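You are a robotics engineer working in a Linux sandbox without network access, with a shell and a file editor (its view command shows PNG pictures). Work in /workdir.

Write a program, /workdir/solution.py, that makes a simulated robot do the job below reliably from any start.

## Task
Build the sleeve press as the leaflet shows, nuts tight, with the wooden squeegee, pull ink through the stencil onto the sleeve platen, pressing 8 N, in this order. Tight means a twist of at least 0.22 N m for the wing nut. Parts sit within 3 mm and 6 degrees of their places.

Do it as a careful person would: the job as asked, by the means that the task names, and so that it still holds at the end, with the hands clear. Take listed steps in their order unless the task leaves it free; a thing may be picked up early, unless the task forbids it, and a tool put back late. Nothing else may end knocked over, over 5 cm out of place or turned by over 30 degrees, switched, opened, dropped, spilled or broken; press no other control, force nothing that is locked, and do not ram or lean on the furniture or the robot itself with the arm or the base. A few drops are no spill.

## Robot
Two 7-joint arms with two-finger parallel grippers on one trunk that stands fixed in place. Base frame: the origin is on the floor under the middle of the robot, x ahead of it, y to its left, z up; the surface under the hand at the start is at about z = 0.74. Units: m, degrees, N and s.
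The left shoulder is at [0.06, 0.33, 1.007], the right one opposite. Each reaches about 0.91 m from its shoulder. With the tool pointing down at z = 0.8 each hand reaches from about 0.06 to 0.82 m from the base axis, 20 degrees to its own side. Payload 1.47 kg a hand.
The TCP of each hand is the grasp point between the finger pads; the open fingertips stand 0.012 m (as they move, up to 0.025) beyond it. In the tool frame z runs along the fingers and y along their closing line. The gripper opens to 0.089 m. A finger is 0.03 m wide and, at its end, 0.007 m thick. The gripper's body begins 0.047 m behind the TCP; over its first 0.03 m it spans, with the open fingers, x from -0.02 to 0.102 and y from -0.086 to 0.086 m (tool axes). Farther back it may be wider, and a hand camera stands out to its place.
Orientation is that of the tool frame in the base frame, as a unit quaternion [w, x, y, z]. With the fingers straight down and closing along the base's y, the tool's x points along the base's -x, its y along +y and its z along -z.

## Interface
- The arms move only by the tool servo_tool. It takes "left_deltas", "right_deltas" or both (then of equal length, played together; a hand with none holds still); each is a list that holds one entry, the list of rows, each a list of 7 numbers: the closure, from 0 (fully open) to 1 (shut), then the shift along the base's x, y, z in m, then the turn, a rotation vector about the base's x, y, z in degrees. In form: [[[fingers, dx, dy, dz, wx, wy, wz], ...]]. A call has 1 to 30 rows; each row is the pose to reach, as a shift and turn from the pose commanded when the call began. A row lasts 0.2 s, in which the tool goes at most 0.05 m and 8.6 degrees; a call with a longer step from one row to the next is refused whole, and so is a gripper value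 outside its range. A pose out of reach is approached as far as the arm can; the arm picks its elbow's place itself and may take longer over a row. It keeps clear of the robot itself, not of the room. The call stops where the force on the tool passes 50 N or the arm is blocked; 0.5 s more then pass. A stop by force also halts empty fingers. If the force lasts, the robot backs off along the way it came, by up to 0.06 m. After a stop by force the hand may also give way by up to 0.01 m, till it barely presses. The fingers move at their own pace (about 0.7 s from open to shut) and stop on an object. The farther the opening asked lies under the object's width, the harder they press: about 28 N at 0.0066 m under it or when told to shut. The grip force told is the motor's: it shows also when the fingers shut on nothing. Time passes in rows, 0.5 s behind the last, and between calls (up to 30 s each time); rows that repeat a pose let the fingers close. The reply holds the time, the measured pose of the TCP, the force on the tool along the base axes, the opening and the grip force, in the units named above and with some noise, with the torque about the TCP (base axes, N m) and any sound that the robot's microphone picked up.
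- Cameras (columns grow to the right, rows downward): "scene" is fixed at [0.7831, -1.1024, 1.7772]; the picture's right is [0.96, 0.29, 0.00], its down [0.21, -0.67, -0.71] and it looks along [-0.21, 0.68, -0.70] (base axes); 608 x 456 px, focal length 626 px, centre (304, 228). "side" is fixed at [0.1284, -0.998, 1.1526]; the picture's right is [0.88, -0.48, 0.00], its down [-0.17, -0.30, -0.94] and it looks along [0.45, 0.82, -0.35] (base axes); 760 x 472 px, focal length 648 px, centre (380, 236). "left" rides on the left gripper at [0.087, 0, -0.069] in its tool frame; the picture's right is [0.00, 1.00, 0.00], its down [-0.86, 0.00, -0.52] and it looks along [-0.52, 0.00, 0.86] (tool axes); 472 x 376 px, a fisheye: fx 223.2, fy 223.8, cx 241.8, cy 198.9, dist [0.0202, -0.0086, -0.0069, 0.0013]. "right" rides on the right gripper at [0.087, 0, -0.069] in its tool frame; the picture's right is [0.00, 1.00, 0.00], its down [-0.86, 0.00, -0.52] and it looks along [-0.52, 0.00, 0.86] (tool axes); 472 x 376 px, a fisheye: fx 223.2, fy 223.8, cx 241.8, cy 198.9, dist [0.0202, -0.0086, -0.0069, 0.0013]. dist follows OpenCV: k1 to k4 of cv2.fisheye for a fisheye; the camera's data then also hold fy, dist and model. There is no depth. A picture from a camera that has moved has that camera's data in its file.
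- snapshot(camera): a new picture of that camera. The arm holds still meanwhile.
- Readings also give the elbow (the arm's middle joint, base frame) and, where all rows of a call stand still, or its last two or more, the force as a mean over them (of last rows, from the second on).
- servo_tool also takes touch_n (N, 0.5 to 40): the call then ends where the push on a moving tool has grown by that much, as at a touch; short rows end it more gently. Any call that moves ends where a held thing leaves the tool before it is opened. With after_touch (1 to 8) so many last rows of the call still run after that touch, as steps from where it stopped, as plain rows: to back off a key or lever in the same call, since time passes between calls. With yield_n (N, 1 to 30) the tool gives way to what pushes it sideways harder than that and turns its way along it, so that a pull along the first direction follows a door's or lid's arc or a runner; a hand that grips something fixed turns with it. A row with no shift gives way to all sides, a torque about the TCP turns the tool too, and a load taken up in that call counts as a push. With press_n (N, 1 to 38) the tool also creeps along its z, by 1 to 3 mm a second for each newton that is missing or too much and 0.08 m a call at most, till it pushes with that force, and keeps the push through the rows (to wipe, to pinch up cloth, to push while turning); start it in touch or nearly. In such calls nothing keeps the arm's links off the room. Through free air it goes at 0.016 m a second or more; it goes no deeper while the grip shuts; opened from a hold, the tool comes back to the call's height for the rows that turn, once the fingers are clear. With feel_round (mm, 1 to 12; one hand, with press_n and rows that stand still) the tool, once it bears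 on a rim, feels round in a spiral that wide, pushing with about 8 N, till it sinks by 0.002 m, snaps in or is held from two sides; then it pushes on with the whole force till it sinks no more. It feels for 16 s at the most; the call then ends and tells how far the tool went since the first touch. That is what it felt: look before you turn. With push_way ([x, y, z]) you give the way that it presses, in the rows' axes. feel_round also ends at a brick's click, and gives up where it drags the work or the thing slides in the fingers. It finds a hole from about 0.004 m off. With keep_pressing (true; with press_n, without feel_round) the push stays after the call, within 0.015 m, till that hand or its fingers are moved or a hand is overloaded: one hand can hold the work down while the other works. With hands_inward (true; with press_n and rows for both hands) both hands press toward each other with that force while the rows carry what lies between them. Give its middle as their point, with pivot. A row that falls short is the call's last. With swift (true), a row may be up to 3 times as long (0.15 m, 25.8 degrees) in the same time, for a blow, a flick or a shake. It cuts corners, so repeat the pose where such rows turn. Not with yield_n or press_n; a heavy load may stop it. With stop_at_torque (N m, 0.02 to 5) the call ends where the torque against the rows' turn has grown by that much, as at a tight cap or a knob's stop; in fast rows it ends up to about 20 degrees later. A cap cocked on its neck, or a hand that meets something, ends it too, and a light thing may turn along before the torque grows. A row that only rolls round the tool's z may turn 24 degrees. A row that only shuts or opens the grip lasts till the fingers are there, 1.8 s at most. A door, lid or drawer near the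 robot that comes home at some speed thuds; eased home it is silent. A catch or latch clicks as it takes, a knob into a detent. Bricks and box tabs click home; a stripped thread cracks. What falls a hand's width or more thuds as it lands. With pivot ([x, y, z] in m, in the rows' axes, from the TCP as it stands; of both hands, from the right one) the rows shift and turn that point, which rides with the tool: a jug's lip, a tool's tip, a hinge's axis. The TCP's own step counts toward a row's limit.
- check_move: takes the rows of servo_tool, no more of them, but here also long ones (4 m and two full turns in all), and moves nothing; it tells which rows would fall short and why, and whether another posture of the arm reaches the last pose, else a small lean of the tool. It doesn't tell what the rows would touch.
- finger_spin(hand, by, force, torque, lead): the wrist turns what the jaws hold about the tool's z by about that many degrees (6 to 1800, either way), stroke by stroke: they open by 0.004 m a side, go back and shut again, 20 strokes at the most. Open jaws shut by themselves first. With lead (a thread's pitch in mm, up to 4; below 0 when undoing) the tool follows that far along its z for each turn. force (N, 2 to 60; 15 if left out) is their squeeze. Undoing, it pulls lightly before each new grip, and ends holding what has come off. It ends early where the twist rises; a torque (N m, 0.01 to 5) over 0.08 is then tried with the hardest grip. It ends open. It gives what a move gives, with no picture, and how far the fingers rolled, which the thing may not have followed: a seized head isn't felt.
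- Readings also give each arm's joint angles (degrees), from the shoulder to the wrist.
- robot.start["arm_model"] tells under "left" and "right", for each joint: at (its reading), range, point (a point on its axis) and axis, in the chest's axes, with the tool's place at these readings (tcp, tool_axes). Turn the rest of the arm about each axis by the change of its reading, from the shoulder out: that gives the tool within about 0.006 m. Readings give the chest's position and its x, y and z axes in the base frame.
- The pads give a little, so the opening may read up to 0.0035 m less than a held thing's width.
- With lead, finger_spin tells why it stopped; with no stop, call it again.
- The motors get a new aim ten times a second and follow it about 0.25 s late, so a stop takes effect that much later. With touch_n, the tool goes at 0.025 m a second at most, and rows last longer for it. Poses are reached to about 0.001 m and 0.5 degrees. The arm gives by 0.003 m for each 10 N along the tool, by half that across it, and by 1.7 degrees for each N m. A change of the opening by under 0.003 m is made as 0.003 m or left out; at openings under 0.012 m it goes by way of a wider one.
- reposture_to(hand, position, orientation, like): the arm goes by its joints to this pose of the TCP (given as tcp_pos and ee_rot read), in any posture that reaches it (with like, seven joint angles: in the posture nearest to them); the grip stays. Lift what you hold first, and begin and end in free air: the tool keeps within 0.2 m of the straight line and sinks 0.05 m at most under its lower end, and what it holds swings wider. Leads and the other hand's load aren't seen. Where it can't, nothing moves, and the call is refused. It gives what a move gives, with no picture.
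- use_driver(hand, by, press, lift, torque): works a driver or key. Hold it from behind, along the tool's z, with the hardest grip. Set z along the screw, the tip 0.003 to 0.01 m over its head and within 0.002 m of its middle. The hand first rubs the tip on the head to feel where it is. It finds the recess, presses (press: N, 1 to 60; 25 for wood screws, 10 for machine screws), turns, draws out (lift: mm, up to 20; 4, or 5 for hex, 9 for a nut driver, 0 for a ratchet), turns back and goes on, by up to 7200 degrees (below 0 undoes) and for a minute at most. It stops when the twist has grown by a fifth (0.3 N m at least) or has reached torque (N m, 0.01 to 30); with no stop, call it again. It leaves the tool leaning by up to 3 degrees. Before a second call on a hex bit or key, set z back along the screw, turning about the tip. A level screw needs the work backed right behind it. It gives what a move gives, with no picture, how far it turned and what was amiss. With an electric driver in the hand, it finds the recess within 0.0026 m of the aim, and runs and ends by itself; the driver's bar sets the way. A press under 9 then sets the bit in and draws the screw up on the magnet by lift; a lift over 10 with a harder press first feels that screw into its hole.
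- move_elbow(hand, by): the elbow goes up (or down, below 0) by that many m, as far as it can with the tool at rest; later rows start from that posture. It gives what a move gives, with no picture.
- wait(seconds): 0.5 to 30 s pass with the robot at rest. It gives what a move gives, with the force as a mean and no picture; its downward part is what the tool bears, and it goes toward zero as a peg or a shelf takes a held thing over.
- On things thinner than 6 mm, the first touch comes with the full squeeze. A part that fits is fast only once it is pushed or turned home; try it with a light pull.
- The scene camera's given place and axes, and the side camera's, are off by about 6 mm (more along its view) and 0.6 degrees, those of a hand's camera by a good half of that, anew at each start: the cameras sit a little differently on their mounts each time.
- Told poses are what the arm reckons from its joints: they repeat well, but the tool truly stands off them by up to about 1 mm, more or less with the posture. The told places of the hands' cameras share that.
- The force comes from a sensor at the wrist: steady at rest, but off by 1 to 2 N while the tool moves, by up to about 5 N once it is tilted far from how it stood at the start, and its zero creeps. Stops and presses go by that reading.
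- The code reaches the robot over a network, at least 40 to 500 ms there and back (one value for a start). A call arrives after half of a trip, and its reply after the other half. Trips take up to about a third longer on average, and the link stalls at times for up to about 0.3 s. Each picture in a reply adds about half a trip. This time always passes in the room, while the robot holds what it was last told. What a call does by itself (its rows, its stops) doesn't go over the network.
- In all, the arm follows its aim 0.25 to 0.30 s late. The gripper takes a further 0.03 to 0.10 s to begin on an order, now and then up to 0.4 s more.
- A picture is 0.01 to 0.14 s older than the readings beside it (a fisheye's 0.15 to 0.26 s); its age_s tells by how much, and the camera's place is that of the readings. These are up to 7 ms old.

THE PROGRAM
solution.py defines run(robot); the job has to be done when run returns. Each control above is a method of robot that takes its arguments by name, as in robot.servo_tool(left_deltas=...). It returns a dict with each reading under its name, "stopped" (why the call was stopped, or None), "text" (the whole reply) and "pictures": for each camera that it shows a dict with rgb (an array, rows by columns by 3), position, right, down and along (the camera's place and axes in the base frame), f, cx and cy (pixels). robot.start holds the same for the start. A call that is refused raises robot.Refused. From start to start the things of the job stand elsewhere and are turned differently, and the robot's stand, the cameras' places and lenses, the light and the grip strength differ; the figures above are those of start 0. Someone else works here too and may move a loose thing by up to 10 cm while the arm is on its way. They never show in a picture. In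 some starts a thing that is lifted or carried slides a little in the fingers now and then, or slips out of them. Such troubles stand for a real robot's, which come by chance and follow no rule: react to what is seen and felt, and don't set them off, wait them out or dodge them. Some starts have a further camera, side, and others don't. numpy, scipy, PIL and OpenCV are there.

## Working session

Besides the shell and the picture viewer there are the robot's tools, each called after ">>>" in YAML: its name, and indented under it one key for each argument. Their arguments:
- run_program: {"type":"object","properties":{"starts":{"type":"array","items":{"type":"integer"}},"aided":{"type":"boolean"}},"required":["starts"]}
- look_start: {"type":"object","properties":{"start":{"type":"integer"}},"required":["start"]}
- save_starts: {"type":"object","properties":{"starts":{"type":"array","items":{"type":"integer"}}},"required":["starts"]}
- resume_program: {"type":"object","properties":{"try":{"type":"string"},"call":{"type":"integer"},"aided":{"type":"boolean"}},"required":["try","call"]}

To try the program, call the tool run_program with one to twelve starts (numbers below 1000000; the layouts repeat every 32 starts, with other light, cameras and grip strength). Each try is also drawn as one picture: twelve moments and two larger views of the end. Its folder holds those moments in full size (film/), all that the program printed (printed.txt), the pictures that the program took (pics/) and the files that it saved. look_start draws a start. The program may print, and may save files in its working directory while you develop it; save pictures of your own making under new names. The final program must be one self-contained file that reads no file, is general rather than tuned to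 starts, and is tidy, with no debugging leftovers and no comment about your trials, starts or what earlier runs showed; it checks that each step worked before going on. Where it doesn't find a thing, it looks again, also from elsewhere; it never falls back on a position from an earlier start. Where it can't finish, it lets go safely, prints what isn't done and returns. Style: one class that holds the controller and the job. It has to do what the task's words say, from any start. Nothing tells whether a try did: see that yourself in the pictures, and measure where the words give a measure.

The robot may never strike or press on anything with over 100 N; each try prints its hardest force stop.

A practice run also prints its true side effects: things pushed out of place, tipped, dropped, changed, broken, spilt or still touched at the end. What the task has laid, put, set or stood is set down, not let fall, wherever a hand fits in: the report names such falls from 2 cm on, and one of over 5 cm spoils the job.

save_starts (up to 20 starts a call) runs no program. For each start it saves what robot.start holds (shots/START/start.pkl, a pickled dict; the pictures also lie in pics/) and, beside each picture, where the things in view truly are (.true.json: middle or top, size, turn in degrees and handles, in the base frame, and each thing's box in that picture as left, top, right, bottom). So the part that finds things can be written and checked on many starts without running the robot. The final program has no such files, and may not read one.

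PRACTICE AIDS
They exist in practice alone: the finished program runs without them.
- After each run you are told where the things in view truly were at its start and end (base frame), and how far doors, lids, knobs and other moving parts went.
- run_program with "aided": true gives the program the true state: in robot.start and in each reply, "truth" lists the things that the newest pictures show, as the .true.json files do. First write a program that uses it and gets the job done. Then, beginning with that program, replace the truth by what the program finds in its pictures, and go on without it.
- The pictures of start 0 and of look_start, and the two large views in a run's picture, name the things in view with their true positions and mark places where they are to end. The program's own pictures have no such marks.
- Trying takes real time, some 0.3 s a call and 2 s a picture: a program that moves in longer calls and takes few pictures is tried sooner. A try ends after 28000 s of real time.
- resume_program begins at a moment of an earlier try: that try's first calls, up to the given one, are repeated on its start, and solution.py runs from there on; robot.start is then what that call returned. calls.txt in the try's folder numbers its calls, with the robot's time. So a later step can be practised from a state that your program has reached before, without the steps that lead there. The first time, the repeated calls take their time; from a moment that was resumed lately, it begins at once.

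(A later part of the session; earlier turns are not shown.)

```bash
cd /workdir; wc -l dev/p*.py; cat dev/build.sh; cat dev/dbg.py
```

```text
  110 dev/p1_geo.py
  155 dev/p2_model.py
  398 dev/p3_vis.py
  265 dev/p4_plan.py
  551 dev/p5_job.py
 1479 total
cd /workdir/dev; cat p1_geo.py p2_model.py p3_vis.py p4_plan.py p5_job.py > ../solution.py
[ "$1" = dbg ] && cat dbg.py >> ../solution.py
python -m py_compile ../solution.py && wc -l ../solution.py


# ---- development wrapper (not part of the final program)
import pickle as _pickle, time as _time, traceback as _tb, resource as _res
_LOG = open('log.pkl', 'wb'); _TR = open('trace.txt', 'w'); _S = SimpleNamespace(n=0, pics=0, depth=0, job=None, truth=[])
def _note(*a):
    print('%6.1f #%d %s' % (_S.job.state['time'] if _S.job else 0, _S.n, ' ' * _S.depth), *a, file=_TR, flush=True)
class _Robot:
    def __init__(s, r): s._r = r; s.start = r.start; s.Refused = r.Refused
    def __getattr__(s, m):
        def call(**k):
            _S.n += 1
            try: r = getattr(s._r, m)(**k)
            except s._r.Refused as e: _note('REFUSED', m, str(e)[:200]); raise
            if m == 'snapshot': _S.pics += 1; _S.truth = r.get('truth') or []
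            if m == 'check_move' and 'short' in r['text']: _note('check', r['text'][:150])
            _pickle.dump(dict(n=_S.n, m=m, k=k, pic=_S.pics, r={a: b for a, b in r.items() if a != 'pictures'}), _LOG); _LOG.flush()
            return r
        return call
def _fmt(x):
    j = _S.job
    if isinstance(x, np.ndarray) and x.shape == (4, 4):
        p = x if j.base is None else inv(j.base) @ x
        return '<%.1f %.1f %.1f|%.0f>' % (*p[:3, 3], min(tilt_of(p), 180 - tilt_of(p)))
    if isinstance(x, SimpleNamespace):
        if hasattr(x, 'name'): return x.name + (_fmt(x.pose) + ' t%.0f' % tilt_of(x.pose) if x.pose is not None else '?')
        if hasattr(x, 'place'): return 'plan(%s %s>%s c%.1f)' % (_fmt(x.grasp), 'fit' if x.goal is not None else 'stage', _fmt(x.place), x.cost)
        if hasattr(x, 'in_part'): return 'grasp(%s w%d l%d g%d)' % (x.hand, x.width, x.lean, x.grounded)
        return 'ns'
    if isinstance(x, (float, np.floating)): return '%.1f' % x
    if isinstance(x, (list, tuple, range)): return '[%d]' % len(x)
    return '' if callable(x) else str(x)
def _trace(name, quiet=False):
    f = getattr(PressBuilder, name)
    def g(self, *a, **k):
        if not quiet: _note(name, *map(_fmt, a))
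        _S.depth += 1; t = _time.process_time()
        try: r = f(self, *a, **k)
        except Exception as e:
            _S.depth -= 1; _note('!!', name, str(e)[:120]); raise
        _S.depth -= 1
        if quiet or name in ('plan', 'find', 'inspect', 'click'):
            _note('=', name, *(map(_fmt, a) if quiet or name == 'inspect' else ()), '->', _fmt(r), 'F', self.reading('contact_force'), 'M%.2f' % self.reading('moment')[2], 'w%.1f' % (self.reading('width') * 1e3), _fmt(self.tool()) if quiet else 'cpu%.1f' % (_time.process_time() - t))
        _pickle.dump(dict(n=_S.n, m='after', k=name, pic=_S.pics, base=self.base, mount=dict(self.mount), hand=self.hand, parts=[dict(vars(p)) for p in self.parts], load=self.load and (self.load.part.name, self.load.grasp.in_part)), _LOG)
        return r
    setattr(PressBuilder, name, g)
for _n in 'get_bearings survey inspect find plan nudge pick set_down recover insert click screw_down pull take_stock confirm'.split():
    if hasattr(PressBuilder, _n): _trace(_n)
for _n in 'descend grip spin touch_base sight_base'.split(): _trace(_n, True)
_refine = refine
def refine(shape, pose, views, *a, **k):
    import sys
    r = _refine(shape, pose, views, *a, **k); who = sys._getframe(1).f_code.co_name
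    if who != 'locate':
        c = apply(r[0], shape.centre); t = min(_S.truth, key=lambda t: norm(np.array(t['centre']) * 1e3 - c), default=None)
        _note('refine', who, 'moved', (c - apply(pose, shape.centre)).round(1), 'turn', rotvec(r[0][:3, :3] @ pose[:3, :3].T).round(1), 'sup %.2f' % r[1], t and ('vs %s %s t%s' % (t['name'], (c - np.array(t['centre']) * 1e3).round(1), t.get('tilt'))))
    return r
_locate = locate
def locate(name, *a, **k):
    r = _locate(name, *a, **k)
    _note('locate', name, ['%s %.2f+%.2f' % (_fmt(f.pose), f.agreement, f.support) for f in r[:3]])
    return r
ATTEMPTS = 7
def run(robot):
    _S.job = PressBuilder(_Robot(robot))
    try: _S.job.work()
    except Exception: _note(_tb.format_exc()); print(_tb.format_exc()[-600:])
    print('t=%.0f calls=%d pics=%d cpu=%.0f mem=%d' % (_S.job.state['time'], _S.n, _S.pics, _time.process_time(), _res.getrusage(0).ru_maxrss / 1e3))
```

```bash
cd /workdir; cat dev/p5_job.py | head -520
```

```text
# ---------------------------------------------------------------- the job

SIDE = {'left': 1, 'right': -1}
STIFFNESS, ATTEMPTS = 6.7, 16
PRINT_FORCE, STROKE_START, STROKE_END = 8, 64, -74
TIGHT_TORQUE, NUT_SEAT = 0.38, 33
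SEARCH = [np.zeros(3)] + [rot([0, 0, a + first]) @ [radius, 0, 0] for radius, first in ((1.7, 0), (3, 30), (3.6, 0))
                          for a in (0, 180, 60, 240, 120, 300)]

# The leaflet's steps: the part, its places in the press frame, its turns there, how far over its place it meets the
# tip of its post and how far over it it may come to rest.
LEAFLET = [
    ('spacer', [(x, y, 0) for x, y in STUDS], range(0, 360, 30), 44, 2.5),
    ('rail', [(105, 0, 18)], (90, 270), 26, 3),
    ('washer', [(x, y, 30) for x, y in STUDS], range(0, 360, 30), 14, 3.5),
    ('nut', [(x, y, 40) for x, y in STUDS], range(0, 360, 30), 4, 1.5),
    ('fork', [(105, 0, 30)], (90, 270), 9, 6.5),
    ('riser', [(-5, 0, 0)], (0, 180), 26, 2.5),
    ('platen', [(-5, 0, 17)], (0, 180), 9, 2.5),
    ('pad', [(x, y, 0) for x, y in PEGS], range(0, 360, 30), 12, 9),
    ('screen', [(-5, 0, 30)], (0,), 13, 3),
]
# How many of each part there are, in the order in which they are easiest to make out.
STOCK = dict(screen=1, rail=1, platen=1, squeegee=1, riser=1, pad=2, fork=1, spacer=2, washer=2, nut=2)
# How to press a part home from above: (the fingers' opening, the height of their tips, turns of the closing line).
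CLICKS = {'fork': (31, 23, (90, 270)), 'pad': (12, 30, range(0, 360, 30))}


class PressBuilder:
    """Controls the robot and does the job. A step that doesn't work out raises RuntimeError and is tried afresh."""

    def __init__(self, robot):
        self.robot = robot
        self.state = dict(robot.start)
        chest = frame(np.array(self.state['chest position']) * 1000, np.transpose(self.state['chest axes']))
        self.shoulder = {hand: apply(chest, np.array(self.state['arm_model'][hand]['point'][0]) * 1000)
                         for hand in SIDE}
        self.opening = dict.fromkeys(SIDE, OPEN)
        self.mount = dict.fromkeys(SIDE, np.eye(4))
        self.hand = 'right'
        self.base = frame((520, 0, 770))
        self.stand = frame((500, 0, TABLE_LEVEL))
        self.parts = []
        self.load = None
        self.random = np.random.default_rng(0)

    # ------------------------------------------------------------ readings of the working hand

    def reading(self, name):
        return np.array(self.state[f'{self.hand}_{name}'], float)

    def tool(self):
        return frame(self.reading('tcp_pos') * 1000, Rotation.from_quat(np.roll(self.reading('ee_rot'), -1)).as_matrix())

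    def roll(self):
        """How far the wrist is rolled from the middle of its range, counted like a twist."""
        return SIDE[self.hand] * self.reading('joint angles')[6]

    def holds(self, width):
        return width - 5 < self.reading('width') * 1000 < width + 2.5 and self.reading('width') > 0.0012

    # ------------------------------------------------------------ motion

    def rows(self, poses):
        start = self.tool()
        return [[1 - self.opening[self.hand] / OPEN, *(pose[:3, 3] - start[:3, 3]) / 1000,
                 *rotvec(pose[:3, :3] @ start[:3, :3].T)] for pose in poses]

    def follow(self, poses, shift=45, turn=8.2, **options):
        """Moves through the poses. Returns True if a stop that the options ask for cut it short."""
        for _ in range(12):
            poses = spaced([self.tool(), *poses], shift, turn)
            self.state.update(self.robot.servo_tool(**{f'{self.hand}_deltas': [self.rows(poses[:30])]}, **options))
            stopped, poses = self.state['stopped'], poses[30:]
            if stopped and 'asked' not in stopped:
                raise RuntimeError(stopped)
            if stopped or not poses:
                return bool(stopped)
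        raise RuntimeError('the arm makes no headway')

    def step(self, by, **options):
        return self.follow([shifted(self.tool(), by)], **options)

    def spin(self, by, pace, **options):
        """Rolls the tool about its own axis; positive is anticlockwise from above."""
        start = self.tool()
        return self.follow([start @ frame(turn=-UP * by * k / 4) for k in range(1, 5)], turn=pace, **options)

    def grip(self, opening):
        self.opening[self.hand] = max(opening, 0)
        self.follow([self.tool()] * 2)

    def bulk(self, tool):
        """Points of the hand and its load at a tool pose, in the press frame."""
        return apply(inv(self.base) @ tool, np.vstack(gripper_points(20, 20) + ((self.load.points,) if self.load else ())))

    def hover(self, tool):
        """The pose lifted to where the hand and its load pass over all parts."""
        return shifted(tool, UP * max(0, SAFE_LEVEL - self.bulk(tool)[:, 2].min()))

    def meets_stand(self, tool):
        points = self.bulk(tool)
        return np.any(points[:, 2] < stand_level(self.stand, points, 20))

    def drawn_back(self, tool, by):
        """The pose moved toward the robot; along the load if that points away from the robot."""
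        way = unit(tool[:3, 0] * [1, 1, 0]) if self.load else self.base[:3, 0]
        share = way @ self.base[:3, 0]
        return shifted(tool, -by * (way * np.sign(share) if abs(share) > 0.6 else self.base[:3, 0]))

    def rise(self):
        start = self.tool()
        height = self.hover(start)[2, 3] - start[2, 3]
        if height > 3:
            self.follow([shifted(start, UP * min(h, height)) for h in (3, 8, 16, 30, height)])

    def travel(self, target, settle=0):
        """Goes up and across to above a pose, round the leaflet's stand."""
        self.rise()
        start, end = self.tool(), self.hover(target)
        for back in range(0, 300, 30):
            first, last = self.drawn_back(start, back), self.drawn_back(end, back * self.meets_stand(end))
            path = [self.hover(pose) for pose in route(self.shoulder[self.hand], first, self.roll(), last)]
            if not any(self.meets_stand(pose) for pose in path):
                break
        self.follow([first] * (2 if back else 0) + path + [end] * (settle + bool(back)))

    def descend(self, target, gentle=6, touch=3):
        """Goes straight down to a pose, slowly at last, unless it touches something. Returns the height left."""
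        def left():
            return self.tool()[2, 3] - target[2, 3]

        for level, shift, force in ((gentle, 45, touch + 2), (0, 1.01, touch)):
            if left() > level + 0.2 and self.follow([shifted(target, UP * level)], shift, touch_n=force):
                if left() > level + 3:
                    break
        return left()

    def go_over(self, target):
        """Comes to rest exactly above a pose."""
        self.travel(target)
        above = self.hover(target)
        if norm(self.tool()[:3, 3] - above[:3, 3]) > 6 or norm(rotvec(self.tool()[:3, :3] @ above[:3, :3].T)) > 3:
            raise RuntimeError('the hand does not get there')

    def reaches(self, *targets):
        """Asks the robot whether the hand gets down to each of the poses in turn."""
        poses, roll, start = [], self.roll(), self.tool()
        for target in targets:
            path = route(self.shoulder[self.hand], start, roll, target)
            poses += [self.hover(pose) for pose in path[::-6][::-1]] + [target, self.hover(target)]
            start, roll = target, winding(self.shoulder[self.hand], target)
        try:
            return 'short' not in self.robot.check_move(**{f'{self.hand}_deltas': [self.rows(poses[:30])]})['text']
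        except self.robot.Refused:
            return False

    def park(self):
        side = SIDE[self.hand]
        self.travel(frame(self.shoulder[self.hand] + [270, side * 140, 75], tool_turn(side * 45)))

    def use(self, hand):
        if hand != self.hand:
            self.park()
            self.hand = hand

    # ------------------------------------------------------------ looking

    def look(self):
        """A view from the working hand, without its own fingers and their load."""
        reply = self.robot.snapshot(camera=self.hand)
        self.state.update(reply)
        view, tool = make_view(reply['pictures'][self.hand], self.mount[self.hand]), self.tool()
        fingers, rest = gripper_boxes(*[self.reading('width') * 1000] * 2)
        for points in [lattice(ranges, 12) for ranges in fingers + rest[:5]] + ([self.load.points] if self.load else []):
            paint(view.usable, project(view, apply(tool, points)), 0, 4)
        return view

    def look_from(self, tool):
        options = [self.drawn_back(self.hover(tool), back) for back in range(0, 300, 15)]
        self.travel(next((pose for pose in options if not self.meets_stand(pose)), options[-1]), settle=2)
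        return self.look()

    def look_down(self, camera, azimuth):
        """A view with the camera at a place, or as near to it as the arm gets."""
        turn = tool_turn(azimuth)
        return self.look_from(frame(within_reach(self.shoulder[self.hand], camera - turn @ CAMERA), turn))

    def sight(self, tool):
        """Two views from either side of the way down to a pose."""
        above = self.hover(tool)
        return [self.look_from(shifted(above, tool[:3, 1] * [1, 1, 0] * side)) for side in (35, -35)]

    def things(self, without=None):
        return [(SHAPES[part.name], part.pose) for part in self.parts if part is not without and part.pose is not None]

    def sight_base(self, views, without=None):
        """Updates the base's pose, which a push may have changed."""
        base, support = refine(BASE, self.base, views, (3, 3, 0.01, 0.01, 0.01, 1), (5, 4, 3, 2), self.things(without))
        if support > 0.3:
            for part in self.parts:
                if part.fitted:
                    part.pose = base @ inv(self.base) @ part.pose
            self.base = base

    def side_views(self, offset=0):
        side = SIDE[self.hand]
        return [self.look_down(apply(self.base, [offset, side * y, 230]), side * 90) for y in (480, 330, 180)]

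    def touch_base(self):
        """Feels the height of the base's top."""
        self.opening[self.hand] = 0
        for place in ((-20, 75), (20, 60), (-60, 90)):
            spot = apply(self.base, [place[0], SIDE[self.hand] * place[1], fingertip(0) - 8])
            target = frame(spot, tool_turn(bearing(spot - self.shoulder[self.hand])))
            self.go_over(target)
            if 1 < self.descend(target, 15, 2) < 15:
                level = self.tool()[2, 3] - fingertip(0)
                self.rise()
                self.opening[self.hand] = OPEN
                return level
        raise RuntimeError('the base is not where it seemed to be')

    def get_bearings(self):
        """Finds the press, calibrates both hand cameras on it and finds the parts."""
        views = []
        for self.hand, side in SIDE.items():
            views.append(self.look_down(self.shoulder[self.hand] + [410, -30 * side, 95], 90 * side))
            self.park()
        self.base, views = find_base(views, self.base[2, 3]), []
        self.stand = frame((290, 0, TABLE_LEVEL))
        for hand in ('right', 'left'):
            self.use(hand)
            own = self.side_views()
            middle = within_reach(self.shoulder[hand], apply(self.base, [0, 0, 130]), 610)
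            self.travel(frame(middle, self.tool()[:3, :3]))
            for roll in SIDE[hand] * np.array([135, 45, -45, -135]):
                self.spin(roll - self.roll(), 23)
                self.follow([self.tool()] * 2)
                own.append(self.look())
            mount, self.base, _ = calibrate(own, find_base(own[3:], self.base[2, 3]), np.eye(4), 3,
                                            (14, 12, 10, 8, 5, 4, 3, 2))
            self.base[2, 3] = self.touch_base()
            self.mount[hand], self.base, support = calibrate(own, self.base, mount, 0.01, (4, 3, 2, 2))
            if support < 0.4:
                raise RuntimeError('the press is not made out')
            views += own
        self.stand = find_stand(views, self.base)
        self.parts = [SimpleNamespace(name=name, pose=None, fitted=False, sure=False)
                      for name, count in STOCK.items() for _ in range(count)]
        self.take_stock(views)

    def take_stock(self, views):
        """Finds all loose parts in views of the whole work place."""
        for part in self.parts:
            part.pose = part.pose if part.fitted else None
        for name in STOCK:
            loose = [part for part in self.parts if part.name == name and not part.fitted]
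            fits = locate(name, views, self.base, self.things()) if loose else []
            for part, fit in zip(loose, fits):
                if fit.agreement > 0.45:
                    part.pose, part.sure = fit.pose, fit.merit > 1.2 and tilt_of(fit.pose) < 1

    def survey(self):
        """Looks over the whole work place again, from other places than before."""
        views, offset = [], self.random.uniform(-90, 40)
        for hand in sorted(SIDE, key=lambda hand: hand != self.hand):
            self.use(hand)
            self.opening[hand] = OPEN
            views += self.side_views(offset) + [self.look_down(apply(self.base, [offset, 0, 230]), SIDE[hand] * -45)]
        self.take_stock(views)

    def inspect(self, part):
        """Takes a close look for a part round the place where it was last known."""
        shape = SHAPES[part.name]
        centre = apply(part.pose, shape.centre)
        self.use(min(SIDE, key=lambda hand: norm(centre - self.shoulder[hand]) - 40 * (hand == self.hand)))
        self.opening[self.hand] = OPEN
        azimuth = bearing(centre - self.shoulder[self.hand]) + self.random.uniform(-20, 20)
        over = np.append(centre[:2], self.base[2, 3] + 150 + 0.6 * shape.radius)
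        views = [self.look_down(over + rot([0, 0, azimuth]) @ [x, y, 0], azimuth)
                 for x, y in ((0, 60), (65 + 0.3 * shape.radius, 0), (0, -60))]
        fits = [fit for fit in locate(part.name, views, self.base, self.things(part), centre, 130) if fit.merit > 1]
        if not fits:
            part.pose = None
            raise RuntimeError('it is not where it was')
        fit = max(fits, key=lambda fit: fit.merit - norm(fit.centre - centre) / 500)
        part.pose, part.sure = fit.pose, norm(fit.centre - centre) < 45

    def find(self, name):
        """A loose part of this name, with its pose freshly known."""
        def loose():
            return [part for part in self.parts if part.name == name and not part.fitted and part.pose is not None]

        if not loose():
            self.survey()
        if not loose():
            raise RuntimeError('it is not to be seen')
        part = min(loose(), key=lambda part: tilt_of(part.pose) // 35 * 1000 + norm(part.pose[:3, 3] - self.tool()[:3, 3]))
        for _ in range(2):
            if not part.sure:
                self.inspect(part)
        return part

    # ------------------------------------------------------------ handling

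    def plan(self, part, goals, whim):
        """The best way within reach to bring a part to a goal or, failing that, to a better place to start from."""
        ground = height_maps(self.base, self.stand, self.things(part))
        options = list(grasps(part.name, part.pose, ground))
        fitter = min(SIDE, key=lambda hand: min(norm(goal[:3, 3] - self.shoulder[hand]) for goal in goals))
        spots = [spot for spot in free_spots(part.name, ground) if norm((spot - part.pose[:3, 3])[:2]) > 25
                 and 260 < norm((spot - self.shoulder[fitter])[:2]) < 660]
        spots.sort(key=lambda spot: 2 * norm(spot - part.pose[:3, 3]) + norm(spot - goals[0][:3, 3])
                   + 60 * whim * self.random.random())
        plans = []
        for hand, shoulder in self.shoulder.items():
            own = [SimpleNamespace(**{**vars(grasp), 'hand': hand, 'cost': grasp.cost + whim * self.random.random()
                                      + strain(shoulder, grasp.tool, self.base) + 0.3 * (hand != self.hand)})
                   for grasp in options]
            own = sorted((grasp for grasp in own if grasp.cost < np.inf), key=lambda grasp: grasp.cost)
            if tilt_of(part.pose) < 35:
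                plans += sorted(fittings(shoulder, part.name, own[:150], goals, ground), key=lambda plan: plan.cost)[:8]
            plans += islice(stagings(shoulder, part.name, own, spots, ground), 8)
        for plan in sorted(plans, key=lambda plan: plan.cost + 8 * (plan.goal is None)):
            self.use(plan.grasp.hand)
            if self.reaches(plan.grasp.tool, plan.place):
                return plan
        self.nudge(part, ground)
        raise RuntimeError('it had to be pushed free first')

    def nudge(self, part, ground):
        """Pushes a part that the fingers can't get round to where they can."""
        part.sure = False
        self.use(min(SIDE, key=lambda hand: norm(part.pose[:3, 3] - self.shoulder[hand])))
        self.opening[self.hand] = 0
        for _, start, end in sorted(nudges(part.name, part.pose, ground), key=lambda stroke: stroke[0])[:8]:
            start, end = (easiest(self.shoulder[self.hand], pose, self.base) for pose in (start, end))
            if self.reaches(start):
                self.go_over(start)
                if self.descend(start) < 1:
                    self.step(end[:3, 3] - start[:3, 3], shift=4, touch_n=8)
                return

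    def pick(self, part, grasp):
        shape = SHAPES[part.name]
        part.sure = False
        self.opening[self.hand] = OPEN
        views, others = self.sight(grasp.tool), [(BASE, self.base), *self.things(part)]
        pose, support = refine(shape, part.pose, views, (2, 2, 1.5, 0.1, 0.1, 4), others=others)
        change = apply(pose, shape.centre) - apply(part.pose, shape.centre)
        if support < 0.3 or norm(change) > 3.5:
            raise RuntimeError('it is not where it was')
        part.pose = shifted(pose, -UP * change[2])
        target = part.pose @ grasp.in_part
        self.opening[self.hand] = opening_for(grasp.width)
        self.go_over(target)
        left = self.descend(shifted(target, UP * -3), 9) - 3 if grasp.grounded else self.descend(target)
        if left > 1.5:
            raise RuntimeError('something is in the way of the fingers')
        if grasp.grounded:
            self.step(UP * (0.1 + max(0, fingertip(grasp.width) - fingertip(self.opening[self.hand]))))
        self.grip(grasp.width - 10)
        if not self.holds(grasp.width):
            raise RuntimeError('the grip missed')
        self.load = SimpleNamespace(part=part, grasp=grasp, origin=self.tool(),
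                                    points=apply(inv(grasp.in_part), shape.points))
        self.rise()
        if not self.holds(grasp.width):
            raise RuntimeError('it slipped out of the fingers')

    def release(self):
        part, grasp = self.load.part, self.load.grasp
        part.pose, self.load = self.tool() @ inv(grasp.in_part), None
        self.grip(opening_for(grasp.width))

    def set_down(self, place):
        self.go_over(place)
        if self.descend(shifted(place, UP * -5), 10) > 11:
            raise RuntimeError('something is in the way')
        self.release()
        self.rise()

    def recover(self):
        """After a setback: puts back what the hand still holds and gets the hand clear."""
        try:
            if self.load and self.holds(self.load.grasp.width):
                self.travel(self.load.origin)
                self.descend(shifted(self.load.origin, UP * -3), 9)
        except (RuntimeError, self.robot.Refused) as setback:
            print(f'while putting back: {setback}')
        if self.load:
            self.release()
        elif self.reading('grip_force') > 5 and self.reading('width') > 0.0012:
            self.grip(min(self.reading('width') * 1000 + 10, OPEN))
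        self.rise()

    def bring(self, name, goals, finish):
        """Takes a loose part to above one of the goals, which are poses in the press frame, and has it finished."""
        setbacks = 0
        for _ in range(ATTEMPTS):
            try:
                part = self.find(name)
                plan = self.plan(part, [self.base @ goal for goal in goals], min(setbacks, 3))
                self.pick(part, plan.grasp)
                if plan.goal is None:
                    self.set_down(plan.place)
                    continue
                goal = inv(self.base) @ plan.goal
                self.sight_base(self.sight(plan.place), part)
                finish(part, self.base @ goal @ plan.grasp.in_part)
                return goal
            except (RuntimeError, self.robot.Refused) as setback:
                print(f'{name}: {setback}')
                setbacks += 1
                self.recover()
        raise RuntimeError(f'the {name} does not get into its place')

    # ------------------------------------------------------------ the steps

    def sink(self, level, gentle, free):
        """Goes on down to a height while it makes headway, giving way to what pushes the hand sideways."""
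        for _ in range(5):
            start = self.tool()
            self.descend(shifted(start, UP * (level - start[2, 3])), gentle)
            push = (self.reading('contact_force') - free) * [1, 1, 0]
            if norm(push) > 2:
                self.step(push / STIFFNESS)
            if self.tool()[2, 3] < level + 0.5 or start[2, 3] - self.tool()[2, 3] < 0.4:
                break
        return self.tool()[2, 3]

    def insert(self, place, entry, rest):
        """Lowers the held part over its posts, feeling for their tips if it doesn't go on at once."""
        seat, tips = place[2, 3], place[2, 3] + entry
        self.go_over(place)
        if self.descend(shifted(place, UP * (entry + 3)), 2) > 1:
            raise RuntimeError('something is in the way')
        free = self.reading('contact_force')
        for offset in SEARCH:
            self.follow([shifted(place, UP * (entry + 2.5) + offset)])
            if self.sink(tips - 6, 9, free) < tips - 2.7:
                break
            self.step(UP * (tips + 2.5 - self.tool()[2, 3]))
        else:
            raise RuntimeError('it does not go on')
        if self.sink(seat - 2.5, 8, free) > seat + rest or not self.holds(self.load.grasp.width):
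            raise RuntimeError('it does not go down')

    def click(self, part, top):
        """Presses a part home from above until it clicks."""
        self.opening[self.hand], height, turns = CLICKS[part.name]
        height += fingertip(self.opening[self.hand])
        options = [top @ frame(UP * height, tool_turn(turn, lean)) for turn in turns for lean in (0, 7, -7)]
        target = min(options, key=lambda tool: strain(self.shoulder[self.hand], tool, self.base) + tilt_of(tool) / -4)
        self.go_over(target)
        free = self.reading('contact_force')
        self.descend(shifted(target, UP * -2), 14)
        clicked = False
        for _ in range(30):
            push = self.reading('contact_force') - free
            if clicked or push[2] > 41:
                break
            self.step([*push[:2] / STIFFNESS, -1.5 if push[2] < 35 else -0.8])
            clicked = 'snap' in self.state['text'] or 'click' in self.state['text']
        self.step(UP * (self.reading('contact_force') - free)[2] / 2.5)
        if not clicked and self.descend(shifted(target, UP * -2), 14) > 3.3:
            raise RuntimeError('it does not click home')

    def screw_down(self, part):
        """Runs a wing nut down its stud, half a turn at a time between the open fingers, and tightens it."""
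        seat = self.base[2, 3] + NUT_SEAT + 10
        middle = twist_of(self.tool()[:3, :3]) - self.roll()
        self.grip(9)
        turn = self.tool()[:3, :3]
        self.follow([frame(apply(part.pose, UP * 16) - turn[:, 2] * (fingertip(9) - 4), turn)])
        for _ in range(22):
            self.descend(shifted(self.tool(), UP * -5), 5)
            above = apply(self.tool(), UP * fingertip(9))[2] - seat
            self.step(UP * 1.5)
            free = self.reading('moment')[2]
            ahead = wrap(middle - 95 - twist_of(self.tool()[:3, :3]) + 90) - 90
            if ahead < 0 and self.spin(ahead, 20 if above > 3.5 else 5, stop_at_torque=0.15) and above < 3.5:
                break
            self.grip(47)
            self.spin(191 if self.roll() < -45 else 11, 23)
            self.grip(9)
        else:
            raise RuntimeError('the nut does not run down')
        for _ in range(30):
            if self.reading('moment')[2] - free > TIGHT_TORQUE:
                break
            self.spin(-2, 5)
        else:
            raise RuntimeError('the nut does not get tight')
        self.spin(8, 5)
        self.grip(20)
        part.pose = frame([*part.pose[:2, 3], seat - 10], UP * (twist_of(self.tool()[:3, :3]) - 3))

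    def fit(self, name, places, turns, entry, rest):
        """One step of the leaflet."""
        def finish(part, place):
            goal = place @ inv(self.load.grasp.in_part)
            self.insert(place, entry, rest)
            self.release()
            if name == 'nut':
                self.screw_down(part)
            else:
                if name in CLICKS:
                    self.click(part, shifted(goal, (part.pose - goal)[:3, 3] * [1, 1, 0]))
                part.pose = goal
            self.rise()
            part.fitted = True

        places = list(places)
        while places:
            done = self.bring(name, [frame(place, UP * turn) for place in places for turn in turns], finish)
            places.remove(min(places, key=lambda place: norm(place - done[:3, 3])))
```

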